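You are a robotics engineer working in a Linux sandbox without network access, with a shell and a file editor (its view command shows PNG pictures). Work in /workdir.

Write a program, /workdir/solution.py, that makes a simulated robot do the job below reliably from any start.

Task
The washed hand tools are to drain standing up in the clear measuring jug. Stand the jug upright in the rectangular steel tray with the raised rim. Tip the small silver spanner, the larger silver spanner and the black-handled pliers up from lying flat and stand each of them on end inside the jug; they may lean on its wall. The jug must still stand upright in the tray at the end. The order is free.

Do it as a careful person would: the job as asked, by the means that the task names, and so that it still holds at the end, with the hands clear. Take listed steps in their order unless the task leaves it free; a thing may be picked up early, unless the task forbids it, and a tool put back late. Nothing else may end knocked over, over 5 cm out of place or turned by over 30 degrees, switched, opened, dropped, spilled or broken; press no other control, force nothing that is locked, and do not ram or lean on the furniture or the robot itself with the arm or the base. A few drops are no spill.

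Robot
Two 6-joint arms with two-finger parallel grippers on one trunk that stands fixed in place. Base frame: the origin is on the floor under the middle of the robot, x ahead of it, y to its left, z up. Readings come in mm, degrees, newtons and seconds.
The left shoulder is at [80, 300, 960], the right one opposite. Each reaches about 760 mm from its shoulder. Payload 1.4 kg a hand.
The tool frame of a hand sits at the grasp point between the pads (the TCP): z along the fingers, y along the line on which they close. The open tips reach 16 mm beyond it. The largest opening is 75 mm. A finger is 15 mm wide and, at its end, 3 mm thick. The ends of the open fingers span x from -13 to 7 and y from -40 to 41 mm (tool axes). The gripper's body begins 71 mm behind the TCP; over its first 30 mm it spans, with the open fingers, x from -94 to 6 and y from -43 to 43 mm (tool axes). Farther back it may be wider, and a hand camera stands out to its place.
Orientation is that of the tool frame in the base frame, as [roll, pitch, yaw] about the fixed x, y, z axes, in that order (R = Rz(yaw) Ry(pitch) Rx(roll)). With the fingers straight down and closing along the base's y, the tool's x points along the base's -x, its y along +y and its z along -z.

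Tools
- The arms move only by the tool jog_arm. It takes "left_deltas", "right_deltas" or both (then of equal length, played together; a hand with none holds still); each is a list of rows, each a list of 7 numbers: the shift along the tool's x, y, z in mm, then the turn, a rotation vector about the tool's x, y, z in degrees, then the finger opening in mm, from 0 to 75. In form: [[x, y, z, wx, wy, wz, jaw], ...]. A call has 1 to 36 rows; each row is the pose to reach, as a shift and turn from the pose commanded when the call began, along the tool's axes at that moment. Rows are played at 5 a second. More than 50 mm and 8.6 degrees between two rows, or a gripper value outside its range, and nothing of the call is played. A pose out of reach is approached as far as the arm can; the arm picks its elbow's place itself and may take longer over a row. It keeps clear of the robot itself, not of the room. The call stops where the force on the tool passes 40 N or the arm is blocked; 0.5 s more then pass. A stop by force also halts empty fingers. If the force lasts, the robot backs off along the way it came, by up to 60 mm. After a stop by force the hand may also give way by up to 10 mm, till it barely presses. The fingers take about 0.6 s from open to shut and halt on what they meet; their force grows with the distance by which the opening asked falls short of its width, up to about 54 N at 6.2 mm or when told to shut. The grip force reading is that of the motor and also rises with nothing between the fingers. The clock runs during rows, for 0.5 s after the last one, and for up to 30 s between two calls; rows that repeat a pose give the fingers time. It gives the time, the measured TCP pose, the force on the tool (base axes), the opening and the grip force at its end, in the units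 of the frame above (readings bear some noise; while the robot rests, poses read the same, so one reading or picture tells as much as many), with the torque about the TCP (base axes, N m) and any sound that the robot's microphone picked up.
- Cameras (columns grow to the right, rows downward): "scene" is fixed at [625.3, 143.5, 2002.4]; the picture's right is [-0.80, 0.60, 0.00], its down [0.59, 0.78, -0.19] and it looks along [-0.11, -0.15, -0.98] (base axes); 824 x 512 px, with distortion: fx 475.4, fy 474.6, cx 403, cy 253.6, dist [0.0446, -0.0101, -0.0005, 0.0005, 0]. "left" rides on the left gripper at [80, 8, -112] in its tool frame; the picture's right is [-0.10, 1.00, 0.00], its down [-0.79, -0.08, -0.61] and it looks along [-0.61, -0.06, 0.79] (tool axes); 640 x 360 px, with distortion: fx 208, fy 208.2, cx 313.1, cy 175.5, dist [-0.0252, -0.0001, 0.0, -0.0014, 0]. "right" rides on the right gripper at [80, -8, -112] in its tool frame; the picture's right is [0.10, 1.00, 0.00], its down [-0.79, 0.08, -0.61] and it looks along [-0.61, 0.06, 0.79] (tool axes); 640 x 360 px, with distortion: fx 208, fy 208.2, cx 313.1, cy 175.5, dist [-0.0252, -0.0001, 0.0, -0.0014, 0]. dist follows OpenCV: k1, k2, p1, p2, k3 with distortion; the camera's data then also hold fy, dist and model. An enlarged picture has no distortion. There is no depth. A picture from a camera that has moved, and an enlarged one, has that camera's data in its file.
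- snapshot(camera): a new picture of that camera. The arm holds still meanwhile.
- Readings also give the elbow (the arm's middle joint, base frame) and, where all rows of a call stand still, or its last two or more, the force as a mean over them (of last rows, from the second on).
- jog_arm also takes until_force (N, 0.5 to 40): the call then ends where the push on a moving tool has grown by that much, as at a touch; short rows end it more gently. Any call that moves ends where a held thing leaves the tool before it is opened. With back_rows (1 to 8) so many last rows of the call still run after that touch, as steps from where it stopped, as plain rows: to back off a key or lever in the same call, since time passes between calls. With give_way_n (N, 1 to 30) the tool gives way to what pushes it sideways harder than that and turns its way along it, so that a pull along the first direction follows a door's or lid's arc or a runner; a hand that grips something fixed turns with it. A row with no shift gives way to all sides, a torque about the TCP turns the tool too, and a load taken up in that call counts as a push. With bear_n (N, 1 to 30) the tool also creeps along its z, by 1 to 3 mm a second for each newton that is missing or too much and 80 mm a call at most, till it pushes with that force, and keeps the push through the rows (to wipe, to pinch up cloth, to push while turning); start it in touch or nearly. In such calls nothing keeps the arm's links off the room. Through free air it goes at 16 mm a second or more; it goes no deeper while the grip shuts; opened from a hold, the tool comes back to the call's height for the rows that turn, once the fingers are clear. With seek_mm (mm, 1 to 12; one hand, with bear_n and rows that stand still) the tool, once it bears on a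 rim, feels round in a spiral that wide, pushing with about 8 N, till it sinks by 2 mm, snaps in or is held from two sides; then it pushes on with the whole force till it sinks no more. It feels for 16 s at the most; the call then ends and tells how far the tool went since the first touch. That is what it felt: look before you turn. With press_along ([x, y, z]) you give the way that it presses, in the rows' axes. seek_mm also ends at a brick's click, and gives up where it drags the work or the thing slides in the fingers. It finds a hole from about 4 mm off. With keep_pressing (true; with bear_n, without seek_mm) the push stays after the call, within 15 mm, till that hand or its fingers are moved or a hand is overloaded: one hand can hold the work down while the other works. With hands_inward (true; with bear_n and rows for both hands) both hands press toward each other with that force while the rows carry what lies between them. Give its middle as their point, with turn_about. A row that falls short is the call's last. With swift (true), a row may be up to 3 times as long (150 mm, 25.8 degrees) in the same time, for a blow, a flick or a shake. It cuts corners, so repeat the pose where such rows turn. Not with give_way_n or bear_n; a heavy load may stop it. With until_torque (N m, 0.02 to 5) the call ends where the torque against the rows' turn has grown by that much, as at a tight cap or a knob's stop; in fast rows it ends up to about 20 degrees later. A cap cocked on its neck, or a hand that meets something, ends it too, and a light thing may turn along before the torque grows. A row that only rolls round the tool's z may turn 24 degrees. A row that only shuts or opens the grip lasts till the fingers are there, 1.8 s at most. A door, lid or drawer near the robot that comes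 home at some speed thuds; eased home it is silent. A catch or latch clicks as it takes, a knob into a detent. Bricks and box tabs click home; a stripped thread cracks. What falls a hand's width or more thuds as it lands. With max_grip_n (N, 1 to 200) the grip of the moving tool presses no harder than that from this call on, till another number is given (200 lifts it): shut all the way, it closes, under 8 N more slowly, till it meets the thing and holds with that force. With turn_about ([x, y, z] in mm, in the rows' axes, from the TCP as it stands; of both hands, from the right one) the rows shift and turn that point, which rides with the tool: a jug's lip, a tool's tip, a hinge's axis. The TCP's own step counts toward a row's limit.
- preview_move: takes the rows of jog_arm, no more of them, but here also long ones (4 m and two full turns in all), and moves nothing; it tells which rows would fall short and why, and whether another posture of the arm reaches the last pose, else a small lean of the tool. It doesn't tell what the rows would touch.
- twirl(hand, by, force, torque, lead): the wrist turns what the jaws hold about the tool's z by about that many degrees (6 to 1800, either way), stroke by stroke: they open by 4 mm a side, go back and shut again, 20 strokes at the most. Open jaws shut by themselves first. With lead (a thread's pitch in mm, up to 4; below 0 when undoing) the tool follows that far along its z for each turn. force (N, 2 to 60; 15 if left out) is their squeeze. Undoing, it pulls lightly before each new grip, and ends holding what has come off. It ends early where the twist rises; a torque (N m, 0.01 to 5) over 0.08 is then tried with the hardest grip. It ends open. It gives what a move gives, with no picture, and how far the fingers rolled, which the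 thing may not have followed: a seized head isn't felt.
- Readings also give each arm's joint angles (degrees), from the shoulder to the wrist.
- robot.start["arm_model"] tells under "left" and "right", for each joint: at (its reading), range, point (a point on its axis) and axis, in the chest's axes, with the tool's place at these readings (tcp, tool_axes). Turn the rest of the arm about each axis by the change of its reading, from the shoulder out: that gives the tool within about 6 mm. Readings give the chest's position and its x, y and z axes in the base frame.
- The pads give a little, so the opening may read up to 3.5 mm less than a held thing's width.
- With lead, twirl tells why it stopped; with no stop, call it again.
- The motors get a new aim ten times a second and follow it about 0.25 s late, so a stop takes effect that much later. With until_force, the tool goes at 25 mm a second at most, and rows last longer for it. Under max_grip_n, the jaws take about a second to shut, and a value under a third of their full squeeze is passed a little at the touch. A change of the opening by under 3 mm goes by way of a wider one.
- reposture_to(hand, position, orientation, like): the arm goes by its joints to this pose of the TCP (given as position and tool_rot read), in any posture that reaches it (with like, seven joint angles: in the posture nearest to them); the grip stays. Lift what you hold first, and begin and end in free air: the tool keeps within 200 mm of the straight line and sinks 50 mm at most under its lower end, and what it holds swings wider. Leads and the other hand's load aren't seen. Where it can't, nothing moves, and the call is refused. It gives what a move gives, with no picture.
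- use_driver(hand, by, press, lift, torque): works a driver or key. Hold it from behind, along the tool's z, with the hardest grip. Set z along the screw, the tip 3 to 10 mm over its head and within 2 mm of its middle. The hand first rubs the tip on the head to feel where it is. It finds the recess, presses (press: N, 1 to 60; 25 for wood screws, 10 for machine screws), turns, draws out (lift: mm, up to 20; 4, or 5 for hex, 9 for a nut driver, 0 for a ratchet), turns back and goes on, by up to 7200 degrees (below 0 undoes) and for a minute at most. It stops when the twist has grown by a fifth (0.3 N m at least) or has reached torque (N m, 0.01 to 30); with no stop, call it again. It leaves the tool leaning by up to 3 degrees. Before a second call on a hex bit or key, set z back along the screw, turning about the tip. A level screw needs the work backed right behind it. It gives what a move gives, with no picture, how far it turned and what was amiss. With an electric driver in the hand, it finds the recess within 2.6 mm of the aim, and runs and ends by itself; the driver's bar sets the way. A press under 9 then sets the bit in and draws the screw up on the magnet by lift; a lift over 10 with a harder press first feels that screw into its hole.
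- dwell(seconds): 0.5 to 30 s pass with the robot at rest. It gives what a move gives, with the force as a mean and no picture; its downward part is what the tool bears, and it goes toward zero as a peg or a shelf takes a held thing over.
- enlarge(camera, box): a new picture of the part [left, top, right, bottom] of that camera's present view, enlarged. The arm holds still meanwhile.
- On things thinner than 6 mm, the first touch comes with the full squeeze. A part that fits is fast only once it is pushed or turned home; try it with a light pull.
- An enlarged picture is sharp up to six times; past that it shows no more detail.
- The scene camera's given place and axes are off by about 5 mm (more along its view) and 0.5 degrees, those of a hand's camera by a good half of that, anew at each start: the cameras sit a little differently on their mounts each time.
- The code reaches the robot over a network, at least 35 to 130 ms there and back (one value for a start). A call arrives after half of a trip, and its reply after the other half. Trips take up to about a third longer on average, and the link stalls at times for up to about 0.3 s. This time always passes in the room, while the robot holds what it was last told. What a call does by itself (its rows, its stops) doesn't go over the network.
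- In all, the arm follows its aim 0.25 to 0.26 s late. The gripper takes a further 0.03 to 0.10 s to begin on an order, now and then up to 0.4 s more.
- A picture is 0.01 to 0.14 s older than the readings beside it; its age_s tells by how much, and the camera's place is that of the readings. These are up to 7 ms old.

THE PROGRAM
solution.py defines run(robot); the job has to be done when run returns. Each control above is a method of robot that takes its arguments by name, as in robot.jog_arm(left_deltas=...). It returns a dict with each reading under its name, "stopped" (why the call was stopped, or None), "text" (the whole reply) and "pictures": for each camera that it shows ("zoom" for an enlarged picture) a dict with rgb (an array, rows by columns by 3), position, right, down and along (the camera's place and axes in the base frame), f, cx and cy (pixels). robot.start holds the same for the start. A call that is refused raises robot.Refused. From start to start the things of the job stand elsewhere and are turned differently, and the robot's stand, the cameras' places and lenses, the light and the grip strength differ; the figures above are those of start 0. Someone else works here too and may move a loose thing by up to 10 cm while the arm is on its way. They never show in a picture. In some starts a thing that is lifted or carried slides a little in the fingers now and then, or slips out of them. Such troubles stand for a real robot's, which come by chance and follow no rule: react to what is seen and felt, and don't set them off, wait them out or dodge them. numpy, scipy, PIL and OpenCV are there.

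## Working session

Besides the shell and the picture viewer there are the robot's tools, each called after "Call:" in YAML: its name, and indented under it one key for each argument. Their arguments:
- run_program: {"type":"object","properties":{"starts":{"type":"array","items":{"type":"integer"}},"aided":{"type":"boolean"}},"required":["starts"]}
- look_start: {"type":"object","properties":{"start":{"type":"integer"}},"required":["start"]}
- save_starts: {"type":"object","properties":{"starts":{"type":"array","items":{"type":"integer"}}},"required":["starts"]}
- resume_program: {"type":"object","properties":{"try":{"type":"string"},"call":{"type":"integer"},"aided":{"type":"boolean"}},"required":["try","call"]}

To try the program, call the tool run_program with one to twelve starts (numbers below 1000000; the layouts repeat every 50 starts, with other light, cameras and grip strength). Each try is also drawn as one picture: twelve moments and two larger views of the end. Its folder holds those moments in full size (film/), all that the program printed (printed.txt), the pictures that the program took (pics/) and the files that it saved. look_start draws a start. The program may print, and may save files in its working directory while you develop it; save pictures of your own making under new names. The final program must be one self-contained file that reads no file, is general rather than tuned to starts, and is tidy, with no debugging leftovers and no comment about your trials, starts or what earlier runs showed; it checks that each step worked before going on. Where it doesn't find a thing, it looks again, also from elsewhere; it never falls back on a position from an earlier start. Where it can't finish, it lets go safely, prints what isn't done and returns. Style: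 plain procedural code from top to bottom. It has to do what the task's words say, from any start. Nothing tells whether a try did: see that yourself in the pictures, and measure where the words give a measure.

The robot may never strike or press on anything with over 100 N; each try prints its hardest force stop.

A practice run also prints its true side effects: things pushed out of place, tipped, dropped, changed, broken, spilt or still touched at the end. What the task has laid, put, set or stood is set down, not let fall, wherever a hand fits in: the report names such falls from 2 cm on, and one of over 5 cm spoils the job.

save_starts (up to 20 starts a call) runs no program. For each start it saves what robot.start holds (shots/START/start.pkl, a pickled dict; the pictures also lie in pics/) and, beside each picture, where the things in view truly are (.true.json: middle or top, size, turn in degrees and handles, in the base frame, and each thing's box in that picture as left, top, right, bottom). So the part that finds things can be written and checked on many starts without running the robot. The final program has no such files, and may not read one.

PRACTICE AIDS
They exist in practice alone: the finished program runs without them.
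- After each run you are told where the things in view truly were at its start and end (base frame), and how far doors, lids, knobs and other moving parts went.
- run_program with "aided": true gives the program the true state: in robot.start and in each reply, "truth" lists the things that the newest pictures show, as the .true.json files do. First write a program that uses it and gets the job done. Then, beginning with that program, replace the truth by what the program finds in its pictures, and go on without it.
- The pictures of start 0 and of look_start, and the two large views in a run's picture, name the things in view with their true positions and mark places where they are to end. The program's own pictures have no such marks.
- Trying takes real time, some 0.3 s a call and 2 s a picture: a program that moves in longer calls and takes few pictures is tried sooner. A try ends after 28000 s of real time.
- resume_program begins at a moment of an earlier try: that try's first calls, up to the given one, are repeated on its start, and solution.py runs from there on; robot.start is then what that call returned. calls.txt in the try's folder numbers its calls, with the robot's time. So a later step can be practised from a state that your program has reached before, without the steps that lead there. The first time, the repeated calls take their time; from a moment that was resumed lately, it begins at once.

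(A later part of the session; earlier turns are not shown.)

```bash
cd /workdir && cat src/p5.py src/p6.py
```

```text
# ---------------------------------------------------------------- looking at the bench

LEAST_FIT = {"tray": 0.6, "jug": 0.4, "large spanner": 0.54, "small spanner": 0.56, "pliers": 0.5}
LEAST_CROSSWISE_FIT = {"large spanner": 0.35, "small spanner": 0.38, "pliers": 0.12}


def zoom(robot, world, point, width):
    """An enlarged scene picture round a point, about so many mm wide."""
    scene = world["scene"]
    size = np.array(scene["rgb"].shape[1::-1], float)
    half = size / 2 * min(1, width * scene["f"] / ((point - scene["position"]) @ scene["along"]) / size[0])
    middle = np.clip(project(scene, point), half, size - half)
    return robot.enlarge(camera="scene", box=[int(v) for v in (*(middle - half), *(middle + half))])["pictures"]["zoom"]


def zoom_on(robot, world, name, place):
    height = JUG_HEIGHT / 2 if name == "jug" else 0
    return zoom(robot, world, on_bench(place)[0] + height * UP, {"tray": 480, "jug": 400}.get(name, 330))


def hand_picture(robot, arm):
    """A new picture of the hand's camera, with the camera given in the tool frame."""
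    hand = arm["hand"]
    picture = robot.snapshot(camera=hand)["pictures"][hand]
    return hand_view(picture, hand, read_joints(arm), grip_width(arm))


def viewpoint(world, arm, target, roll):
    """A pose above the height of the jug from which the hand's camera looks at the target."""
    heading = azimuth(target - arm_base(arm["hand"]))
    for distance in (190, 230, 270, 320, 380):
        for pitch in range(165, 110, -5):
            R = rot_z(heading - 0.2 * roll) @ rot_y(pitch) @ rot_z(roll)
            pose = target - R @ [25, 0, distance], R
            if slack(arm, pose) > 4 and open_space(world, apply(pose, hand_points(75)), BENCH + JUG_HEIGHT, TOOLS) > 25:
                return pose
    return None


def views_of(robot, world, arm, targets):
    """Hand camera pictures of these (point, roll) pairs."""
    views = []
    for target, roll in targets:
        pose = viewpoint(world, arm, target, roll)
        if pose is not None and travel(robot, world, arm, pose, floor=BENCH + JUG_HEIGHT, opening=75):
            views.append(hand_picture(robot, arm))
    park(robot, world, arm)
    return views


def least_fit(world, name):
    """The fit at which a thing counts as found; tools standing in the jug hide some of its edges."""
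    return LEAST_FIT[name] - (0.035 * len(world["standing"]) if name == "jug" else 0)


def impossible(world, name, place, flipped):
    """Whether a thing here would be off the bench, the filled jug far from the tray, or a tool where another thing is."""
    if world["edge seen"] and place[0] < world["edge"] - 5:
        return True
    things, points = world["things"], apply(on_bench(place), shape_of(name, flipped)[0][::8])
    if name == "jug" and world["standing"] and "tray" in things:
        return np.linalg.norm(place[:2] - things["tray"]["place"][:2]) > 150
    if name not in TOOLS:
        return False
    if "jug" in things and np.linalg.norm(points[:, :2] - things["jug"]["place"][:2], axis=1).min() < JUG_BASE - 12:
        return True
    others = [other for other in TOOLS if other != name and other in things]
    return np.mean([clearance(world, point[None], others) < 3 for point in points]) > 0.5


def has_ends(picture, name, place, flipped):
    """Whether a tool's crosswise edges show too; any long straight thing would match the others."""
    points, tangents, weights = shape_of(name, flipped)
    crosswise = points, tangents, weights * tangents[:, 1] ** 2
    return name not in TOOLS or match(picture, crosswise, on_bench(place), 1) > LEAST_CROSSWISE_FIT[name]


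def best_find(world, name, pictures, closer_look, fields):
    """The thing where the pictures suggest it and a closer look bears it out, or None."""
    faces = (False, True) if name in TOOLS else (False,)
    guesses = [(score, place, flipped) for flipped in faces for score, place in search(pictures, name, flipped, 10, fields)]
    guesses = sorted((g for g in guesses if not impossible(world, name, *g[1:])), key=lambda g: -g[0])
    best = None
    for score, place, flipped in guesses[:8]:
        if score > 0.5 * least_fit(world, name) and (best is None or score > best["fit"] - 0.2):
            picture = closer_look(place)
            fit, place = refine(picture, name, place, flipped)
            if fit > (best["fit"] if best else least_fit(world, name)) and has_ends(picture, name, place, flipped):
                best = {"place": place, "flipped": flipped, "fit": fit}
    return best


def find_edge(world, tiles):
    """The bench's front edge: the last long line across the view in front of the middles of all the things."""
    front = min(thing["place"][0] for thing in world["things"].values())
    field = plan_field(tiles, BENCH).real
    middle = len(field) // 2
    lines = -np.median(field[middle - 200:middle + 200].reshape(8, 50, -1).mean(1), axis=0)
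    xs = AREA[0, 0] + CELL * np.arange(len(lines))
    lines[xs > front] = 0
    peaks = (lines > max(0.15, 0.35 * lines.max())) & (lines >= np.roll(lines, 1)) & (lines >= np.roll(lines, -1))
    return float(xs[peaks].max()) if peaks.any() else front - 30


def missing(world):
    return [name for name in LEAST_FIT if name not in world["things"] and name not in world["standing"]]


def survey(robot, world, names=tuple(LEAST_FIT)):
    """Brings the places of the things up to date from the scene camera; drops those not seen."""
    things, tiles, fields = world["things"], [], {}
    for name, thing in [item for item in things.items() if item[0] in names]:
        picture = zoom_on(robot, world, name, thing["place"])
        fit, place = max((refine(picture, name, thing["place"], thing["flipped"], reach, draws)
                          for reach, draws in (((5, 5, 4), 300), ((16, 16, 12), 2500))), key=lambda found: found[0])
        unmoved = np.abs(place - thing["place"]).max() < 2
        if fit > (0.75 if unmoved else 1) * max(least_fit(world, name), thing["fit"] - 0.1 if name in TOOLS else 0):
            thing["place"] = place
        else:
            del things[name]
    for name in [name for name in missing(world) if name in names]:
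        tiles = tiles or [zoom(robot, world, np.array([560, y, BENCH]), 820) for y in (-400, -130, 130, 400)]
        found = best_find(world, name, tiles, lambda place: zoom_on(robot, world, name, place), fields)
        if found:
            things[name] = found
    if tiles and things and not world["edge seen"]:
        world["edge"], world["edge seen"] = find_edge(world, tiles), True


def look_around(robot, world, arms):
    """Looks through the hands' cameras for the things that the scene camera does not show."""
    for hand, arm in arms.items():
        if missing(world):
            spots = [(110, 440), (240, 380), (110, 260), (240, 190), (90, 40), (230, 10)]
            targets = [(np.array([world["edge"] + x, SIDE[hand] * y, BENCH]), 0) for x, y in spots]
            pictures = [moved_picture(view, true_pose(arm, view["q"])) for view in views_of(robot, world, arm, targets)]
            for name in missing(world):
                finds = [best_find(world, name, [picture], lambda place: picture, {}) for picture in pictures]
                if any(finds):
                    world["things"][name] = max(filter(None, finds), key=lambda found: found["fit"])


def calibrate_hand(robot, world, arm):
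    """Calibrates a hand on the tray and the tools, with other views again where the fit is poor."""
    side = SIDE[arm["hand"]]
    for rolls in ((-80, 0, 80), (-50, 30, 100), (-100, -25, 55)):
        if "tray" not in world["things"]:
            break
        before = {name: thing["place"] for name, thing in world["things"].items() if name != "jug"}
        targets = [(on_bench(before["tray"])[0], roll) for roll in rolls]
        spanners = [on_bench(before[name])[0] for name in TOOLS[:2] if name in before]
        targets += [(point, roll) for point, roll in zip(spanners, (95, -95)) if point[1] * side > 0]
        views = views_of(robot, world, arm, targets)
        survey(robot, world)
        still = {name: thing for name, thing in world["things"].items()
                 if name in before and np.linalg.norm(thing["place"][:2] - before[name][:2]) < 4}
        if "tray" in still and len(views) >= 2 and calibrate(arm, views, still)[1] > 0.3:
            return True
    return False


def doubted_before(thing):
    """Notes a doubt about a thing's place; True where an earlier doubt has proved groundless."""
    thing["doubts"] = thing.get("doubts", 0) + 1
    return thing["doubts"] > 1


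def still_there(robot, world, arm, name):
    """False where the scene camera, looking past the arm, shows that the jug or the tray has moved."""
    thing, pose = world["things"][name], hand_pose(arm)
    wrist = apply(pose, -TCP) + arc(0, 0, 60, 0)
    elbow = np.array(arm["reply"][arm["hand"] + "_elbow"]) + arc(0, 0, 60, 0)
    bodies = [apply(pose, body) for body in (*gripper_bodies(arm["jaw"]), MOTORS, CAMERA)]
    picture = zoom_on(robot, world, name, thing["place"])
    picture.update({"hidden": covered(picture, bodies + [np.vstack([wrist, elbow, bodies[3]])]), "least seen": 0.3})
    if refine(picture, name, thing["place"], reach=(1, 1, 1))[0] > 0.6 * least_fit(world, name):
        return True
    in_sight = visible(picture, project(picture, apply(on_bench(thing["place"]), OUTLINES[name][0]))).mean() > 0.5
    elsewhere = best_find(world, name, [picture], lambda place: {**picture, "least seen": 0.6}, {})
    return not (in_sight or elsewhere) or doubted_before(thing)


def seen_from_hand(robot, arm, name, thing, pose):
    """How well the hand's camera finds a lying tool, and the pose at it as a steep enough view corrects it."""
    picture, shape = placed_picture(robot, arm), shape_of(name, thing["flipped"])

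    def varied(x):
        return shifted(on_bench(thing["place"] + x[:3]), x[3] * UP)

    x, fit = best_fit(lambda x, spread: match(picture, shape, varied(x), spread), (6, 6, 1.5, 7), (4, 2, 1), 900)
    seen = chain(varied(x), chain(inverse(on_bench(thing["place"])), pose))
    sight = unit(apply(seen, [0, 0, 16]) - picture["position"])
    return fit, shifted(seen, -x[3] * sight / sight[2]) if sight[2] < -0.8 else pose


def side_viewpoint(world, arm, heading, keep_off):
    """A pose from which the hand's camera looks over the jug, square to a heading and away from a point; or None."""
    jug = on_bench(world["things"]["jug"]["place"])[0]
    for aside in (0, 15, -15, 30, -30, 45, -45):
        for distance in (360, 410, 320):
            for pitch, roll in ((pitch, roll) for roll in (0, 15, -15, 30, -30) for pitch in (125, 135, 115, 145)):
                R = rot_z(heading - 90 * SIDE[arm["hand"]] + aside) @ rot_y(pitch) @ rot_z(roll)
                pose = jug - R @ [45, -200 * R[2, 1], distance], R
                points = apply(pose, hand_points(75))
                if (slack(arm, pose) > 4 and open_space(world, points, BENCH + 80, all_but()) > 40
                        and all(np.linalg.norm((points - point)[:, :2], axis=1).min() > 180 for point in (keep_off, MAST))):
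                    return pose
    return None


def placed_picture(robot, arm):
    """A new picture of the hand's camera, with the camera given in the base frame."""
    return moved_picture(hand_picture(robot, arm), hand_pose(arm))


def novelty(empty, picture, usable):
    """How surely each pixel shows something that the same camera's empty view does not, from 0 to 1."""
    old, new = (cv2.GaussianBlur(np.log(p["rgb"].astype(np.float32) + 12), (0, 0), 0.7) for p in (empty, picture))
    for _ in range(3):
        slopes, change = np.stack(np.gradient((old + new).mean(2) / 2)[::-1], -1), (new - old).mean(2)
        still = usable & (np.abs(change) < 0.3)
        creep = np.linalg.lstsq(slopes[still], -change[still], rcond=None)[0]
        old = cv2.warpAffine(old, np.c_[np.eye(2), creep], old.shape[1::-1], flags=cv2.INTER_CUBIC,
                             borderMode=cv2.BORDER_REPLICATE)
    change = new - old - np.median((new - old)[usable], axis=0)
    size = np.maximum(np.abs(change.mean(2)), 1.5 * np.ptp(change, axis=2))
    texture = cv2.GaussianBlur(np.hypot(*np.gradient(old.mean(2))), (0, 0), 1.5)
    return size ** 2 / (size ** 2 + (0.08 + 2.5 * texture) ** 2)


def hanging_grip(empty, picture, arm, name, thing, grip):
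    """How well two side views, without and with the held tool, show it; and the grip as it has turned in the fingers."""
    hand, lying, pivot = hand_pose(arm), inverse(grip["pose"]), np.array([0, 0, 14.0])
    hidden = picture["hidden"] | covered(picture, [apply(hand, body) for body in (*gripper_bodies(10), MOTORS, CAMERA)])
    nearby = covered(picture, [hand[0] + 170 * np.vstack([np.eye(3), -np.eye(3)])]) & ~hidden
    if not nearby.any():
        return 0.0, grip
    new = novelty(empty, picture, nearby) * ~hidden
    narrow = {spread: cv2.GaussianBlur(new, (0, 0), spread) - cv2.GaussianBlur(new, (0, 0), 8) for spread in (2, 0.8)}
    points = shape_of(name, thing["flipped"])[0][::2]
    points = points[np.linalg.norm(apply(lying, points) - pivot, axis=1) > 25]

    def turned(x):
        R = rot_y(-x[0]) @ turn((grip["roll"] + x[1]) * lying[1][:, 0])
        return chain((pivot - R @ pivot, R), lying)

    def score(x, spread):
        seen = apply(chain(hand, turned(x)), points) + x[2] * picture["right"] + x[3] * picture["down"]
        return map_coordinates(narrow[spread], project(picture, seen)[:, ::-1].T, order=1).mean()

    x, fit = best_fit(score, (16, 4, 6, 4), (2, 0.8), 3000, 0.004)
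    return fit, {**grip, "pose": inverse(turned(x))}


def newly_lying(robot, world, name, before, after):
    """The tool where it lies flat in the second of two pictures but not in the first, or None."""
    found = best_find(world, name, [after], lambda place: zoom_on(robot, world, name, place), {})
    if found and refine(before, name, found["place"], found["flipped"])[0] < 0.65 * found["fit"]:
        return found
    return None


def change_in_jug(before, after, place):
    """The area of the jug, in square mm, that looks different in two pictures of the same view."""
    inside = covered(before, [apply(on_bench(place), np.vstack([arc(0, 0, JUG_BASE, 0), arc(0, 0, JUG_RIM, JUG_HEIGHT)]))])
    changed = np.abs(cv2.GaussianBlur(log_grey(after) - log_grey(before), (0, 0), 2)) > 0.15
    return (changed & inside).sum() * (np.linalg.norm(on_bench(place)[0] - before["position"]) / before["f"]) ** 2


# ---------------------------------------------------------------- the jug

JUG_LIFT, PINCH_OPENING = 40.0, 50.0


def grasp_turn(heading, tilt, roll):
    """Fingers down, tool x toward the heading; then tilted toward the heading and rolled about it."""
    return rot_z(heading) @ rot_x(roll) @ rot_y(-tilt) @ rot_x(180)


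def jug_in_tray(world):
    things = world["things"]
    if "jug" not in things or "tray" not in things:
        return False
    middle = apply(inverse(on_bench(things["tray"]["place"])), on_bench(things["jug"]["place"])[0])
    return bool((np.abs(middle[:2]) < TRAY_HALF - JUG_BASE - 12).all())


def reach_to_spare(arm, pose):
    """The slack of the joints from a little under this pose to a little over it."""
    return min(slack(arm, shifted(pose, height * UP)) for height in (-15, 20))


def pinch_pose(angle, way, tilt):
    """The hand in the jug's frame: a finger on each side of the wall, the tips 21 mm under the rim."""
    taper = np.degrees(np.arctan2(JUG_RIM - JUG_BASE, JUG_HEIGHT))
    R = grasp_turn(90 * way, -tilt, way * taper)
    ahead = (21 * np.tan(np.radians(tilt)) - 11.5 * np.cos(np.radians(tilt))) / 2
    corner = np.array([JUG_RIM - 3, -way * ahead, JUG_HEIGHT - 21])
    return chain((np.zeros(3), rot_z(angle)), (corner - R @ [6.5, 0, 16], R))


def pinches(world, arm):
    """The ways to pinch the jug's wall, as (merit, pinch); steep fingers are the better ones."""
    jug = on_bench(world["things"]["jug"]["place"])
    found = []
    for angle in (*range(40, 131, 10), *range(-40, -131, -10)):
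        for way in (1, -1):
            for tilt in (34, 44, 54, 61, 67, 72):
                pinch = pinch_pose(angle, way, tilt)
                pose = chain(jug, pinch)
                spare = min(10, reach_to_spare(arm, pose))
                if spare > 2:
                    spare = min(spare, clearance(world, apply(pose, PALM), all_but()) - 5,
                                clearance(world, apply(pose, CAMERA), all_but()) - 14,
                                clearance(world, apply(pose, hand_points(PINCH_OPENING)), TOOLS))
                if spare > 2:
                    found.append((spare - 0.25 * max(tilt - 44, 0) - 0.1 * max(abs(abs(angle) - 85) - 25, 0), pinch))
    return found


def settings(world, arm, pinch, yaw):
    """The places in the tray for the jug held so, as (merit, place): central and handy for the tools' arm."""
    tray = on_bench(world["things"]["tray"]["place"])
    tools_side = sum(thing["place"][1] for name, thing in world["things"].items() if name in TOOLS)
    shoulder = arm_base("left" if tools_side >= 0 else "right")
    found = []
    for toward, shift in ((shoulder, 0), (shoulder, 25), (shoulder, 60), (arm_base(arm["hand"]), 20), (arm_base(arm["hand"]), 40)):
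        middle = apply(tray, np.clip(shift * unit(toward - tray[0]) @ tray[1], [-42, -14, 0], [42, 14, 0]))
        merit = -0.1 * np.linalg.norm(middle - tray[0]) - 0.2 * max(np.linalg.norm(middle - shoulder) - 625, 0)
        for twist in range(-130, 131, 10):
            place = np.r_[middle[:2], yaw + twist]
            spare = reach_to_spare(arm, chain(on_bench(place), pinch))
            if spare > 2 and middle[0] > min(world["edge"] + 55, tray[0][0] - 1):
                handle = max(abs(wrap(place[2] - azimuth(middle - shoulder))) - 70, 0)
                found.append((merit + min(spare, 10) - 0.06 * handle - 0.02 * abs(twist), place))
    return found


def carry_poses(start, goal, pinch):
    lifted = [shifted(on_bench(place), JUG_LIFT * UP) for place in (start, goal)]
    count = int(max(np.linalg.norm((goal - start)[:2]) / 18, abs(goal[2] - start[2]) / 5)) + 1
    return [chain(pose, pinch) for pose in [lifted[0], *poses_between(*lifted, count)]]


def plan_jug(world, arm):
    """The best pinch and place in the tray, or None."""
    start = world["things"]["jug"]["place"]
    plans = [(merit + more, pinch, goal) for merit, pinch in pinches(world, arm)
             for more, goal in settings(world, arm, pinch, start[2])]
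    for _, pinch, goal in sorted(plans, key=lambda plan: -plan[0]):
        if all(within_reach(arm, pose, 7) for pose in carry_poses(start, goal, pinch)):
            return pinch, goal
    return None


def carry_jug(robot, world, arm, pinch, goal):
    """Sets the pinched jug down in the tray or else back in its place; gives what went wrong, or None."""
    jug, trouble = world["things"]["jug"], None
    grasped = hand_pose(arm)[0][2]
    move_by(robot, arm, JUG_LIFT * UP, 10)
    if holding(arm):
        move_by(robot, arm, (grasped + JUG_LIFT - hand_pose(arm)[0][2]) * UP, 10)
    lead = aimed_pose(arm)[0][2] - BENCH - pinch[0][2] - JUG_LIFT
    way = [shifted(pose, lead * UP) for pose in carry_poses(jug["place"], goal, pinch)]
    arrived = holding(arm) and follow(robot, arm, way[1:])
    if holding(arm) and not (arrived and still_there(robot, world, arm, "tray")):
        trouble = "the tray is no longer where it was seen" if arrived else "the jug met something"
        passed = np.argmin([np.linalg.norm(pose[0] - aimed_pose(arm)[0]) for pose in way])
        follow(robot, arm, way[passed::-1])
    if holding(arm):
        move_by(robot, arm, (grasped + 14 - hand_pose(arm)[0][2]) * UP, 6)
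        lower_to_touch(robot, arm, grasped - 15, 5)
    if not holding(arm):
        return "the jug slipped out of the fingers"
    jug["place"] = jug["place"] if trouble else goal
    return trouble


def move_jug(robot, world, arm, pinch, goal):
    """Takes the jug by its wall into the tray; gives what went wrong, or None."""
    grasp = chain(on_bench(world["things"]["jug"]["place"]), pinch)
    if not travel(robot, world, arm, shifted(grasp, 65 * UP), BENCH + JUG_HEIGHT, opening=PINCH_OPENING):
        return "the hand did not get to the jug"
    if not still_there(robot, world, arm, "jug"):
        return "the jug is no longer where it was seen"
    if move(robot, arm, grasp, 12) and lag(arm)[2] < 13:
        set_jaws(robot, arm, 0)
    trouble = carry_jug(robot, world, arm, pinch, goal) if holding(arm) else "the fingers missed the jug's wall"
    set_jaws(robot, arm, 30)
    move_by(robot, arm, 65 * UP, 12)
    return trouble
```

```bash
cd /workdir && cat src/p7.py
```

```text
# ---------------------------------------------------------------- planning for the tools

ENDS = {"small spanner": [(-70.5, 0), (71, 0)], "large spanner": [(-87, 0), (87, 0)], "pliers": [(-90, 12), (87, 0)]}
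# Places to grip a tool: x, y, the direction toward the end that is to go down, and a merit.
END_GRIPS = {"small spanner": [(-45, 0, 0, 0), (41, 0, 180, -0.5), (-61, 0, 0, -3), (60, 0, 180, -5)],
             "large spanner": [(-55, 0, 0, 0), (49, 0, 180, 0)],
             "pliers": [(-62, 38.2, -4, 0), (-62, -18, -4, 0)]}
OTHER_GRIPS = {"small spanner": [(x, 0, 0, -abs(x) / 25) for x in (-45, -22, 0, 22, 41)],
               "large spanner": [(x, 0, 0, -abs(x) / 25) for x in (-55, -28, 0, 25, 49)],
               "pliers": [(-40, 32.8, -20, 0), (-40, -17.7, 4, 0), (-70, 38.7, 0, -2), (-70, -17.1, -9, -2), (40, 0, 0, -2)]}
GRIP_SECTION = {"small spanner": (11, 4), "large spanner": (15, 5), "pliers": (10, 13)}
BALANCE = {"small spanner": 2, "large spanner": 2, "pliers": -16}
SECTOR = {"small spanner": 60, "large spanner": -60, "pliers": 10}
MOST_LEAN = {"small spanner": 25, "large spanner": 35, "pliers": 35}
OPENING, HOVER = 38.0, 45.0
# Ways to rake ever farther tools: the gap behind the tool, whether the fingers ride on it, and their leans.
RAKE_PASSES = [(11, False, (20, 28, 35, 42, 48)), (6, False, (20, 28, 35, 42, 48)),
               (3, True, (42, 48, 52, 56, 60)), (-1, True, (52, 56, 60)), (-5, True, (56, 60))]


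def fingertips(opening, back=0):
    """The corners of the fingers' cross-sections so far behind their ends."""
    return np.array([[x, side * (opening / 2 + d), 16 - back]
                     for x in (-5 - 0.92 * back, 6.5) for side in (1, -1) for d in (0, 3 + 0.21 * back)])


def make_grip(name, flipped, site, tilt, roll):
    """The hand's pose in the tool's frame, the lower fingertip on the bench, and the tool's foot and top."""
    mirror = -1 if flipped else 1
    width, height = GRIP_SECTION[name]
    R = grasp_turn(mirror * site[2], tilt, roll)
    position = np.array([site[0], mirror * site[1], height / 2]) - R @ [0, 0, 14]
    slide = unit(UP - R[:, 1] * R[2, 1])
    position -= slide * apply((position, R), fingertips(width))[:, 2].min() / slide[2]
    top, foot = (np.array([x, mirror * y, height / 2]) for x, y in ENDS[name][::1 if abs(site[2]) < 90 else -1])
    merit = site[3] - 0.2 * abs(roll) - (0.2 * max(tilt - 8, 0.5 * (8 - tilt)) if name == "pliers" else 0.1 * abs(tilt - 22))
    return {"pose": (position, R), "foot": foot, "top": top, "tilt": tilt, "roll": roll, "merit": merit}


def grip_choices(name, flipped, to_stand):
    """All grips on a tool: near an end to stand it up, or anywhere to lay it down elsewhere."""
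    rolls = (0, 10, -10, 20, -20) if name == "pliers" else (0,)
    if to_stand:
        sites, tilts, rolls = END_GRIPS[name], (0, 8, 16, 24) if name == "pliers" else (12, 18, 24, 30), rolls[:3]
    else:
        sites = [(x, y, toward + back, merit) for x, y, toward, merit in OTHER_GRIPS[name] for back in (0, 180)]
        tilts = (-45, -38, -30, -20, -10, 0, 10, 20)
    grips = [make_grip(name, flipped, site, tilt, roll) for site in sites for tilt in tilts for roll in rolls]
    return [grip for grip in grips if apply(grip["pose"], np.vstack([PALM, CAMERA]))[:, 2].min() > 14]


def room_at_bench(world, arm, name, pose, opening):
    """What the joints and the hand have to spare with the fingertips on the bench; not above 0 if they don't fit."""
    spare = min(8, *(slack(arm, shifted(pose, height * UP)) - 1 for height in (-18, 10)))
    if spare <= 0:
        return spare
    points = apply(pose, hand_points(opening))
    return min(spare, clearance(world, points, all_but(name)) - 3, clearance(world, points, ["jug"]) - 15,
               apply(pose, fingertips(opening))[:, 0].min() - world["edge"] + 2)


def ranked_grips(world, arm, name, place, choices):
    """The grips that the hand can take on a tool at this place, as (merit, grip), best first."""
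    found = []
    for grip in choices:
        spare = room_at_bench(world, arm, name, chain(on_bench(place), grip["pose"]), OPENING)
        if spare > 0:
            failures = sum((np.linalg.norm(grip["pose"][0] - failed["pose"][0]) < 12) + 0.7 * (grip["tilt"] == failed["tilt"])
                           for failed in world["failed grips"][name])
            found.append((spare + grip["merit"] - 3 * failures, grip))
    return sorted(found, key=lambda item: -item[0])


def standing_pose(world, grip, heading, lean, ahead, height):
    """The pose of a tool over the jug's floor, its foot so far ahead of the middle, leaning forward."""
    up = unit(grip["top"] - grip["foot"])
    side = unit(np.cross(up, grip["pose"][1][:, 2]))
    R = rot_z(heading) @ rot_y(lean) @ np.array([np.cross(side, up), side, up])
    foot = on_bench(world["things"]["jug"]["place"])[0] + rot_z(heading) @ [ahead, 0, TRAY_FLOOR + JUG_FLOOR + height]
    return foot - R @ grip["foot"], R


def way_in(world, arm, name, grip, heading, lean, ahead, leeway):
    """The tool's poses from above the jug down to its floor, as upright as the arm allows; or None."""
    points, hand = tool_points(name, world["things"][name]), apply(grip["pose"], hand_points(20))
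    poses = []
    for height in range(0, 196, 15):
        while True:
            pose = standing_pose(world, grip, heading, lean, ahead * (1 - height / 195), height)
            room = clearance(world, apply(pose, points), ["jug"])
            if slack(arm, chain(pose, grip["pose"])) > 1.5 - leeway / 3 and (room > min(height / 4, 18) or lean <= 0):
                break
            lean -= 3
            if lean < -40:
                return None
        if min(room, clearance(world, apply(pose, hand), ["jug"])) < min(3 + height / 6, 14) - leeway:
            return None
        poses.append(pose)
    return poses[::-1]


def plan_standing(world, arm, name, grip, snags=(), leeway=0):
    """The tool's poses on its way in and the pose in which it will lean on a free part of the wall; or None."""
    points, hand = tool_points(name, world["things"][name]), apply(grip["pose"], hand_points(32))
    fingers = len(hand) - len(PALM) - len(MOTORS) - len(CAMERA)
    others = [other for other in TOOLS if other != name]
    outward = azimuth(on_bench(world["things"]["jug"]["place"])[0] - arm_base(arm["hand"]))
    options = []
    for aside in range(-75, 76, 15):
        for ahead in (18, 8, -4, -16) + ((-28, 28) if leeway else ()):
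            poses = {lean: standing_pose(world, grip, outward + aside, lean, ahead, 0) for lean in range(8 - 2 * leeway, 36, 2)}
            resting = next((lean for lean in poses if clearance(world, apply(poses[lean], points), ["jug"]) < 6), 34)
            for lean in range(min(poses), resting, 2):
                spare = min(8, reach_to_spare(arm, chain(poses[lean], grip["pose"])) - 2)
                if spare <= -leeway:
                    continue
                tool, held = apply(poses[lean], points), apply(poses[lean], hand)
                spare = min(spare, clearance(world, held[:fingers], ["jug"]) - 4,
                            clearance(world, held[fingers:], ["jug", "tray"]) - 10)
                if spare > -leeway:
                    apart = min(15, clearance(world, np.vstack([tool, held, apply(poses[resting], points)]), others))
                    merit = spare + 0.6 * apart - 0.05 * abs(aside - SECTOR[name]) - 0.2 * resting - 0.5 * (resting - lean)
                    for snag in snags:
                        merit += 0.3 * min(60, np.linalg.norm(tool - apply(snag, points), axis=1)[[0, -1]].sum())
                    options.append((merit, outward + aside, lean, ahead, poses[resting]))
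    for _, heading, lean, ahead, at_rest in sorted(options, key=lambda option: -option[0])[:25]:
        way = way_in(world, arm, name, grip, heading, lean, ahead, leeway)
        if way:
            return way, at_rest
    return None


def resting_lean(world, arm, name, grip):
    """How far from upright the tool will stand in the jug when put there with this grip; 90 if it can't be."""
    plan = plan_standing(world, arm, name, grip)
    return np.degrees(np.arccos(plan[1][1][2] @ unit(grip["top"] - grip["foot"]))) if plan else 90


def best_end_grip(world, arm, name, place, choices):
    """The best of these grips for taking the tool from this place to the jug, as (merit, grip)."""
    best = -np.inf, None
    for merit, grip in ranked_grips(world, arm, name, place, choices):
        if merit > best[0]:
            grip["lean"] = grip.get("lean") or resting_lean(world, arm, name, grip)
            merit -= 0.3 * max(grip["lean"] - 18, 0)
            if grip["lean"] < MOST_LEAN[name] and merit > best[0]:
                best = merit, grip
    return best


def plan_pick(world, arm, name, least):
    """A grip of some merit with which to take the tool straight to the jug, or None; one on the tray's rim has none."""
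    thing = world["things"][name]
    if clearance(world, apply(on_bench(thing["place"]), tool_points(name, thing)), ["tray"]) < 0:
        return None
    merit, grip = best_end_grip(world, arm, name, thing["place"], grip_choices(name, thing["flipped"], True))
    return grip if merit > least else None


def lies_free(world, name, place, margin):
    points = apply(on_bench(place), tool_points(name, world["things"][name]))
    return (points[:, 0].min() > world["edge"] + 8 and clearance(world, points, all_but(name)) > margin
            and (np.abs(apply(inverse(on_bench(world["things"]["tray"]["place"])), points[0])[:2]) > TRAY_HALF).any())


def plan_laying(world, arm, name, ys, merit_of):
    """A grip, and the nearest free place of some merit, at one of these y, to lay the tool; or None."""
    thing = world["things"][name]
    grips = [grip for _, grip in ranked_grips(world, arm, name, thing["place"], grip_choices(name, thing["flipped"], False))]
    places = [np.array([x, y, yaw]) for x in world["edge"] + np.arange(40, 200, 25) for y in ys for yaw in range(0, 360, 15)]
    places.sort(key=lambda p: np.linalg.norm(p[:2] - thing["place"][:2]) + abs(wrap(p[2] - thing["place"][2])))
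    for least, margin in ((4.5, 20), (1, 12), (-4, 8)):
        for place in places if grips else []:
            if lies_free(world, name, place, margin) and merit_of(place) > least:
                for grip in grips[:12]:
                    if room_at_bench(world, arm, name, chain(on_bench(place), grip["pose"]), OPENING) > 2:
                        return grip, place
    return None


def plan_relay(world, arm, name):
    """A grip, and a place to lay the tool so that the same hand can then take it to the jug; or None."""
    choices = grip_choices(name, world["things"][name]["flipped"], True)
    return plan_laying(world, arm, name, SIDE[arm["hand"]] * np.arange(130, 480, 55),
                       lambda place: best_end_grip(world, arm, name, place, choices)[0])


def plan_passing(world, arm, other, name):
    """A grip, and a place to lay the tool for the other hand, where that one is nearer to the jug; or None."""
    things = world["things"]
    if things["jug"]["place"][1] * SIDE[other["hand"]] < 0:
        return None
    choices = [grip for grip in grip_choices(name, things[name]["flipped"], False) if not grip["roll"]]
    return plan_laying(world, arm, name, np.arange(-160, 161, 40),
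                       lambda place: max([-99] + [merit + 5 for merit, _ in ranked_grips(world, other, name, place, choices)]))


def rake_hands(name, outward, leans):
    """The ways to rake, as (opening, place along the tool, turn of the hand): on two fingertips, then on one."""
    for opening, along in ((75, 0), (55, 0), (55, 14), (55, -14)):
        for lean in (20, 28, 35, 41, 46):
            yield opening, along, grasp_turn(0, -lean, 0)
    for along in (-16, -45, 14, 38) if name == "pliers" else (0, 15, -15, 30, -30, 50, -50, 68, -68):
        for lean in leans:
            for swing, tilt in ((90, 0), (-90, 0), (120, -15), (-120, -15))[:4 if lean < 50 else 2]:
                yield 0, along, rot_z(outward) @ rot_y(-lean) @ grasp_turn(swing, tilt, 0)


def rake_start(world, name, frame, opening, R, gap, riding):
    """The hand's pose with its tips so far behind the tool, or its nearer handle, on the frame's x axis.

    Riding fingers rest on the tool's far edge, their tips off the bench, and draw it by friction.
    """
    thing, height = world["things"][name], GRIP_SECTION[name][1]
    points = apply(inverse(frame), apply(on_bench(thing["place"]), tool_points(name, thing)))
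    across = points[np.abs(points[:, 1]) < opening / 2 + 12, 0]
    behind = across.min() + 5 * riding if opening or np.ptp(across) < (45 if riding else 60) else across.max() - 18
    ends = np.vstack([fingertips(opening, back) for back in range(0, 24, 2)]) @ R.T
    lowest = ends[ends[:, 2].argmin()]
    front = ends[ends[:, 2] < lowest[2] + (2 if riding else height), 0].max()
    return chain(frame, (np.array([behind - gap - front, -ends[:8, 1].mean(), riding * (height - 3) - lowest[2]]), R))


def dragged(place, frame, distance, lever):
    """Where a tool comes to lie when drawn along the frame's x axis; drawn off its middle, it trails round."""
    swing = np.degrees(np.arctan(np.sinh(distance * lever / (50 ** 2 + lever ** 2))))
    middle = rot_z(swing) @ (on_bench(place)[0] - frame[0]) + apply(frame, [distance, 0, 0])
    return np.r_[middle[:2], place[2] + swing]


def plan_rake(world, arm, name, longest):
    """A stroke that draws a far tool nearer: first pose, shift, opening and the tool's new place; or None."""
    thing = world["things"][name]
    place, choices = thing["place"], grip_choices(name, thing["flipped"], True)
    inward = azimuth(arm_base(arm["hand"]) - on_bench(place)[0])
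    side = np.sign(wrap(inward - place[2]))
    for gap, riding, leans in RAKE_PASSES:
        for opening, along, R in rake_hands(name, inward + 180 - place[2] - 90 * side, leans):
            frame = chain(on_bench(place), (np.array([along, 0, 0]), rot_z(90 * side)))
            start, strokes = rake_start(world, name, frame, opening, R, gap, riding), []
            for distance in range(10, longest + 1, 10) if room_at_bench(world, arm, name, start, opening) > 1 else []:
                end = dragged(place, frame, distance, 0 if opening else side * (along - BALANCE[name]))
                shift = (distance + gap) * frame[1][:, 0]
                if (abs(end[2] - place[2]) > 45 or not lies_free(world, name, end, 3 if distance < 30 else 8)
                        or room_at_bench(world, arm, name, shifted(start, shift), opening) <= 0):
                    break
                merit = max(best_end_grip(world, arm, name, end, choices)[0] - 0.01 * distance, 0.02 * distance - 20)
                strokes.append((merit, (start, shift, opening, end)))
            if len(strokes) > 2:
                return max(strokes[2:], key=lambda stroke: stroke[0])[1]
    return None
```

```bash
cd /workdir && cat src/p8.py src/p9.py; cat dev_solution.py; cat devwrap.py | head -80
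```

```text
# ---------------------------------------------------------------- handling the tools

def hover_over(robot, world, arm, name, pose, opening):
    """Hovers over a pose at a tool and looks; gives the pose as the hand's camera corrects it, or None."""
    thing = world["things"][name]
    if not travel(robot, world, arm, shifted(pose, HOVER * UP), opening=opening):
        return None
    fit, seen = seen_from_hand(robot, arm, name, thing, pose)
    if fit > 0.42:
        return seen
    return pose if doubted_before(thing) else None


def touch_bench(robot, arm, pose):
    """Brings the fingertips down onto the bench at this pose and presses lightly."""
    if not move(robot, arm, shifted(pose, 16 * UP), 8):
        return False
    move_by(robot, arm, -lag(arm) * [1, 1, 0])
    return lower_to_touch(robot, arm, pose[0][2] - 22, 11, pose[0][2] + 7)


def pick_up(robot, world, arm, name, grip):
    """Takes a tool off the bench, and notes the bench's height as felt; gives what went wrong, or None."""
    planned = chain(on_bench(world["things"][name]["place"]), grip["pose"])
    pose = hover_over(robot, world, arm, name, planned, OPENING)
    if pose is None:
        return f"the {name} is no longer where it was seen"
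    if touch_bench(robot, arm, pose):
        for opening in (26, 18) if grip["roll"] else ():
            move(robot, arm, shifted(aimed_pose(arm), -abs(grip["roll"]) / 10 * UP), opening=opening)
        set_jaws(robot, arm, 0)
    if not holding(arm):
        world["failed grips"][name].append(grip)
        move(robot, arm, shifted(pose, HOVER * UP), 10, OPENING)
        return f"the fingers missed the {name}"
    arm["shift"] = arm["shift"] + (planned[0][2] - hand_pose(arm)[0][2]) * UP
    move_by(robot, arm, 55 * UP, 8)
    return None if holding(arm) else f"the {name} slipped out of the fingers"


def load_of(world, name, grip):
    return name, apply(inverse(grip["pose"]), tool_points(name, world["things"][name]))


def lay_down(robot, world, arm, name, grip, place, held=None):
    """Lays the tool, taken with the grip and now held so, on the bench; gives what went wrong, or None."""
    pose, load = chain(on_bench(place), grip["pose"]), load_of(world, name, held or grip)
    droop = max(BENCH - apply(pose, load[1])[:, 2].min(), 0)
    arrived = travel(robot, world, arm, shifted(pose, (40 + droop) * UP), load=load)
    if arrived and holding(arm):
        touch_bench(robot, arm, pose)
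    if not holding(arm):
        return f"the {name} slipped out of the fingers"
    if not arrived:
        return f"the {name} did not get to its place"
    world["things"][name]["place"] = place
    move_by(robot, arm, 6 * UP)
    set_jaws(robot, arm, 30)
    move(robot, arm, shifted(pose, HOVER * UP), 10)
    return None


def relay(robot, world, arm, name, grip, place):
    """Lays a tool in another place; gives what went wrong, or None."""
    return pick_up(robot, world, arm, name, grip) or lay_down(robot, world, arm, name, grip, place)


def rake(robot, world, arm, name, start, shift, opening, end):
    """Draws a tool toward the robot; gives what went wrong, or None."""
    thing = world["things"][name]
    start = hover_over(robot, world, arm, name, start, opening)
    if start is None:
        return f"the {name} is no longer where it was seen"
    if touch_bench(robot, arm, start) and move_by(robot, arm, (lag(arm)[2] - 8) * UP) and move_by(robot, arm, shift, 8):
        move_by(robot, arm, -lag(arm) * [1, 1, 0], 8)
    move_by(robot, arm, HOVER * UP + lag(arm) - 8 * unit(shift), 10)
    park(robot, world, arm)
    if refine(zoom_on(robot, world, name, thing["place"]), name, thing["place"], thing["flipped"])[0] > 0.8 * thing["fit"]:
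        return f"the {name} did not follow the fingers"
    thing["place"] = end
    return None


def lower_into_jug(robot, arm, path):
    """Lowers the held tool along a path till it touches; gives how far above the path's end it stopped."""
    if all(follow(robot, arm, [pose], 8) and lag(arm)[2] < 13 for pose in path[1:-1]):
        move(robot, arm, shifted(path[-1], 10 * UP - lag(arm) * [1, 1, 0]), 6)
        lower_to_touch(robot, arm, path[-1][0][2] - 30, 7)
    return hand_pose(arm)[0][2] - path[-1][0][2]


def start_watching(robot, world, arm, name, grip):
    """Places the free hand to watch the jug from the side; gives that arm and its picture, or None."""
    watcher = next(other for other in world["arms"].values() if other is not arm)
    heading = azimuth(chain(plan_standing(world, arm, name, grip)[0][0], grip["pose"])[1][:, 2])
    pose = side_viewpoint(world, watcher, heading, chain(on_bench(world["things"][name]["place"]), grip["pose"])[0])
    if pose is None or not travel(robot, world, watcher, pose, BENCH + 80, opening=75):
        return None
    robot.dwell(seconds=0.5)
    return watcher, placed_picture(robot, watcher)


def foot_in_hand(grip):
    return apply(inverse(grip["pose"]), grip["foot"])


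def stand_in_jug(robot, world, arm, name, grip, watch):
    """Stands the held tool on the jug's floor and lets go, or else lays it back; gives what went wrong, or None."""
    thing, held, snags, trouble = world["things"][name], grip, [], f"the {name} found no room in the jug"
    for _ in range(7):
        plan = plan_standing(world, arm, name, held, snags) or plan_standing(world, arm, name, held, snags, 4)
        if not plan:
            break
        poses, at_rest = plan
        path = [chain(pose, held["pose"]) for pose in poses]
        thing["pose"] = chain(inverse(on_bench(world["things"]["jug"]["place"])), at_rest)
        if not travel(robot, world, arm, path[0], load=load_of(world, name, held)) or not holding(arm):
            break
        if not still_there(robot, world, arm, "jug"):
            trouble = "the jug is no longer where it was seen"
            break
        if watch:
            fit, seen = hanging_grip(watch[1], placed_picture(robot, watch[0]), arm, name, thing, grip)
            slid = np.linalg.norm(foot_in_hand(seen) - foot_in_hand(held)) if fit > 0.18 else 0
            if slid > 21 or (slid > 13 and plan_standing(world, arm, name, seen, snags)):
                held = seen
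                continue
        short = lower_into_jug(robot, arm, path)
        if not holding(arm):
            break
        if short < 16 + 7 * len(snags):
            set_jaws(robot, arm, grip_width(arm) + 14)
            move_by(robot, arm, (lag(arm)[2] + 5) * UP)
            move_by(robot, arm, -28 * aimed_pose(arm)[1][:, 2], 6)
            move_by(robot, arm, 80 * UP, 12)
            return None
        snags.append(poses[-1])
        follow(robot, arm, [pose for pose in path[::-1] if pose[0][2] > hand_pose(arm)[0][2]] or path[:1], 10)
    if not holding(arm):
        return f"the {name} slipped out of the fingers"
    return lay_down(robot, world, arm, name, grip, thing["place"], held) or trouble


def put_in_jug(robot, world, arm, name, grip):
    """Takes a tool from the bench to the jug and sees that it is there; gives what went wrong, or None."""
    thing, jug = world["things"][name], world["things"]["jug"]["place"]
    before = zoom(robot, world, on_bench(jug)[0], 760)
    watch = start_watching(robot, world, arm, name, grip)
    trouble = pick_up(robot, world, arm, name, grip)
    if trouble:
        return trouble
    trouble = stand_in_jug(robot, world, arm, name, grip, watch)
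    clear_hands(robot, world)
    after = zoom(robot, world, on_bench(jug)[0], 760)
    if trouble:
        world["failed grips"][name].append(grip)
        survey(robot, world)
    elif fallen := newly_lying(robot, world, name, before, after):
        world["things"][name] = fallen
        return f"the {name} fell beside the jug"
    if not trouble or name not in world["things"]:
        if change_in_jug(before, after, jug) < 100:
            return trouble or f"the {name} did not show in the jug"
        world["things"].pop(name, None)
        world["standing"][name] = thing
    return trouble


# ---------------------------------------------------------------- the job

MOST_STEPS, MOST_SETBACKS = 36, 7


def nearer_first(arms, thing):
    return sorted(arms.values(), key=lambda arm: -SIDE[arm["hand"]] * thing["place"][1])


def jug_step(robot, world, arms):
    """Takes the jug to the tray; gives whether an arm could try, and what went wrong."""
    if "jug" in world["things"] and "tray" in world["things"]:
        for arm in nearer_first(arms, world["things"]["jug"]):
            plan = plan_jug(world, arm)
            if plan:
                return True, move_jug(robot, world, arm, *plan)
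    return False, "the jug or the tray is not seen or is out of reach"


def plan_tools(world, arms):
    """The next thing to do with a tool, as (action, arm, name, what else the action needs), or None."""
    lying = [name for name in TOOLS if name in world["things"]]
    for crowded in (False, True):
        for name in [name for name in lying if world["setbacks"][name] < MOST_SETBACKS]:
            view = {**world, "things": {key: thing for key, thing in world["things"].items()
                                        if not (crowded and key in lying and key != name)}}
            near, far = nearer_first(arms, world["things"][name])
            for arm in (near, far):
                if grip := plan_pick(view, arm, name, -np.inf if crowded else -4.5):
                    return put_in_jug, arm, name, [grip]
            for arm in (near, far):
                if laying := plan_relay(view, arm, name):
                    return relay, arm, name, laying
            if laying := plan_passing(view, near, far, name):
                return relay, near, name, laying
            for arm in (near, far):
                if stroke := plan_rake(view, arm, name, 50 if crowded else 190):
                    return rake, arm, name, stroke
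    return None


def tool_step(robot, world, arms):
    """Stands a tool in the jug or moves it to a better place for that; gives what jug_step gives."""
    plan = plan_tools(world, arms)
    if plan is None:
        return False, "the remaining tools are not seen or are out of reach"
    action, arm, name, details = plan
    trouble = action(robot, world, arm, name, *details)
    world["setbacks"][name] += bool(trouble)
    return True, trouble


def not_done(world):
    open_points = [] if jug_in_tray(world) else ["the jug does not stand in the tray"]
    return open_points + [f"the {name} does not stand in the jug" for name in TOOLS if name not in world["standing"]]


def do_job(robot, world, arms):
    first_parking(robot, arms)
    survey(robot, world)
    look_around(robot, world, arms)
    for arm in arms.values():
        if not calibrate_hand(robot, world, arm):
            print(f"The {arm['hand']} hand's place is known only roughly.")
    idle = 0
    for _ in range(MOST_STEPS):
        if not not_done(world) or idle > 1:
            return
        tried, trouble = (tool_step if jug_in_tray(world) else jug_step)(robot, world, arms)
        idle = 0 if tried else idle + 1
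        if trouble:
            print(f"Looking again: {trouble}.")
        clear_hands(robot, world)
        survey(robot, world)
        if not tried or not jug_in_tray(world):
            look_around(robot, world, arms)


def run(robot):
    world = {"scene": robot.start["pictures"]["scene"], "things": {}, "standing": {}, "edge": 370.0, "edge seen": False,
             "failed grips": {name: [] for name in TOOLS}, "setbacks": dict.fromkeys(TOOLS, 0)}
    arms = world["arms"] = {hand: new_arm(hand) for hand in ("right", "left")}
    try:
        do_job(robot, world, arms)
    except robot.Refused as refusal:
        print(f"A move was refused: {refusal}")
        for arm in arms.values():
            let_go(robot, arm)
    for point in not_done(world):
        print(f"Not done: {point}.")
    if not not_done(world):
        print("The jug stands in the tray with all three tools in it.")
import sys
sys.path.insert(0,'/workdir')
import devwrap, main
devwrap.trace('refine','find_edge','calibrate','calibrate_hand','plan_jug','move_jug','lower_to_touch','survey','plan_pick','plan_relay','plan_passing','plan_rake','pick_up','lay_down','rake','stand_in_jug','touch_bench','seen_from_hand','still_there','change_in_jug','lower_into_jug','put_in_jug','look_around','carry_jug','best_find')
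import collect; collect.install()
def run(robot):
    main.run(devwrap.wrap(robot))
"""dev logging around main's functions"""
import sys,time,pickle,builtins,functools
sys.path.insert(0,'/workdir')
import numpy as np, main
np.set_printoptions(precision=1,suppress=True,linewidth=220)
def log(*a):
    with open('log.txt','a') as f: builtins.print(*a,file=f)
def short(x,d=0):
    if isinstance(x,(float,np.floating)): return f'{x:.2f}'
    if isinstance(x,np.ndarray): return str(x).replace('  ',' ') if x.size<=7 else '.'
    if isinstance(x,dict):
        if 'rgb' in x: return 'pic'
        if 'things' in x: return ''
        if 'hand' in x: return x['hand']
        if 'tilt' in x: return f"grip(a{x['tilt']} b{x['roll']} {x['pose'][0]})"
        return '{'+','.join(f'{k}:{short(v)}' for k,v in x.items())+'}'
    if isinstance(x,(tuple,list)): return '('+','.join(short(v) for v in x[:6])+')' if len(x)<7 else '..'
    if isinstance(x,(str,int,bool,np.bool_,np.integer)) or x is None: return str(x)
    return ''
def trace(*names):
    for n in names:
        if not hasattr(main,n): continue
        def w(*a,_f=getattr(main,n),_n=n,**k):
            t=time.process_time(); r=_f(*a,**k)
            if _n=='calibrate': log('CAL',a[0]['hand'],a[0]['offsets'],a[0]['shift'],short(r)); return r
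            log(f'{_n}({" ".join(filter(None,map(short,a)))[:150]}) -> {short(r)[:260]} [{time.process_time()-t:.1f}s]'); return r
        setattr(main,n,w)
def truth(r):
    o={}
    for x in r.get('truth',[]):
        n={'measuring jug':'jug','circlip pliers':'pliers','drying tray':'tray'}.get(x['name'])
        if x['name']=='spanner': n='small' if max(x['size'])<160 else 'large'
        if n and 'centre' in x: o[n]=x
    return o
def tshort(r): return ' '.join(f"{k}{[int(v) for v in x['centre']]}y{x['yaw']:.0f}t{x['tilt']}z{int(x['foot_top_z'][0])}".replace(' ','') for k,x in truth(r).items())
class Robot:
    def __init__(s,r,keep=False): s.r=r; s.start=r.start; s.Refused=r.Refused; s.n=0; s.arms={}; s.pics=[]; s.keep=keep
    def __getattr__(s,name):
        f=getattr(s.r,name)
        def w(**k):
            r=f(**k); s.n+=1; s.last=r
            if name=='jog_arm':
                h='left' if 'left_deltas' in k else 'right'; rows=k[h+'_deltas']; e=''
                a=s.arms.get(h)
                if a and a['aim'] is not None:
                    row=np.array(rows[-1]); p,R=main.chain(main.forward(h,a['aim']),(row[:3],main.turn(row[3:6])))
                    pm,Rm=main.read_pose({'hand':h,'reply':r}); e=f"err {pm-p} {main.turn_vector(Rm@R.T)} at {main.hand_pose({**a,'reply':r})[0]}".replace('  ',' ')
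                log(f"  #{s.n} t{r['clock']} {h[0]} n{len(rows)} {e} F{r[h+'_force']} w{r[h+'_grip_width']}/{rows[-1][6]:.0f} g{r[h+'_gripper_force']}",r['stopped'] or '',*[(kk,v) for kk,v in r.items() if 'reach' in kk or 'sound' in kk or 'hear' in kk])
            elif name in('snapshot','enlarge'):
                log(f'  #{s.n} {name} {k.get("camera")}',tshort(r))
            else: log(f'  #{s.n} {name}',r['stopped'] or '')
            return r
        return w
def wrap(robot):
    R=Robot(robot); f=main.new_arm
    def na(h): R.arms[h]=f(h); return R.arms[h]
    main.new_arm=na
    return R
def inhand():
    f=main.stand_in_jug; g=main.lower_into_jug; S={}
    def report(tag):
        robot,world,arm,name,grip=S['a'][:5]
        main.zoom_on(robot,world,'jug',world['things']['jug']['place']); T=truth(robot.last); k=name.split()[0]
        if k not in T or 'jug' not in T: return
        P=main.chain(main.hand_pose(arm),main.inverse(grip['pose'])); x=T[k]; j=T['jug']; th=world['things'][name]
        jt=np.array(j['centre'])[:2]-14*main.rot_z(j['yaw'])[:2,0]; je=world['things']['jug']['place'][:2]
        c=main.apply(P,[0,(18 if k=='pliers' else 0)*(-1 if th['flipped'] else 1),4]); out=main.hand_pose(arm)[1][:,2]*[1,1,0]; out=main.unit(out)
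        e=np.r_[np.array(x['centre'])[:2]-jt-(c[:2]-je),x['centre'][2]-c[2]]
        up=P[1]@main.unit(grip['top']-grip['foot']); lean=np.degrees(np.arcsin(up@out)); tp=np.degrees(np.arccos(P[1][2,2])); tt=180-x['tilt'] if th['flipped'] and k=='pliers' else x['tilt']
        foot=main.apply(P,grip['foot'])
        log(f"INHAND {tag} {k} a{grip['tilt']} b{grip['roll']} x{grip['pose'][0][0]:.0f} F{int(th['flipped'])} lean {lean:.0f} tilt pred {tp:.0f} true {x['tilt']} centre err out {e@out:.0f} side {e@np.cross(main.UP,out):.0f} z {e[2]:.0f} foot {(foot[:2]-je)@out[:2]:.0f} az {main.azimuth(out):.0f}")
    def f2(*a): S['a']=a; return f(*a)
    def g2(*a):
        report('top'); r=g(*a); report('low'); return r
    main.stand_in_jug=f2; main.lower_into_jug=g2
```

```bash
cd /workdir && (python -m pyflakes main.py 2>&1 | head; python - <<'E'
import ast,re,collections
src=open('main.py').read(); t=ast.parse(src)
names=collections.Counter(n.id for n in ast.walk(t) if isinstance(n,ast.Name) and isinstance(n.ctx,ast.Load))
for n in t.body:
    if isinstance(n,ast.FunctionDef):
        if not names[n.name]: print('unused fn',n.name)
        used={m.id for m in ast.walk(n) if isinstance(m,ast.Name) and isinstance(m.ctx,ast.Load)}
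        for a in n.args.args:
            if a.arg not in used: print('unused arg',n.name,a.arg)
        for m in ast.walk(n):
            if isinstance(m,ast.Name) and isinstance(m.ctx,ast.Store) and m.id not in used and m.id!='_': print('unused local',n.name,m.id)
    elif isinstance(n,ast.Assign):
        for m in ast.walk(n):
            if isinstance(m,ast.Name) and isinstance(m.ctx,ast.Store) and not names[m.id]: print('unused const',m.id)
    elif isinstance(n,(ast.Import,ast.ImportFrom)):
        for a in n.names:
            if not names[a.asname or a.name]: print('unused import',a.name)
E
for f in src/p*.py; do awk -v f=$f 'length>120{print f":"NR": "length}' $f; done); grep -n "names=\|survey(" src/*.py
```

```text
python3.13: No module named pyflakes
unused import least_squares
unused fn read_pose
src/p3.py:38: 125
src/p3.py:64: 127
src/p3.py:155: 123
src/p4.py:40: 122
src/p4.py:183: 130
src/p5.py:57: 122
src/p5.py:81: 124
src/p5.py:206: 124
src/p5.py:232: 121
src/p5.py:265: 123
src/p6.py:58: 131
src/p7.py:10: 125
src/p7.py:36: 125
src/p7.py:68: 126
src/p7.py:111: 128
src/p7.py:122: 123
src/p7.py:169: 125
src/p7.py:170: 125
src/p7.py:195: 127
src/p8.py:78: 123
src/p5.py:109:def survey(robot, world, names=tuple(LEAST_FIT)):
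src/p5.py:154:        survey(robot, world)
src/p8.py:157:        survey(robot, world)
src/p9.py:60:    survey(robot, world)
src/p9.py:74:        survey(robot, world)
```

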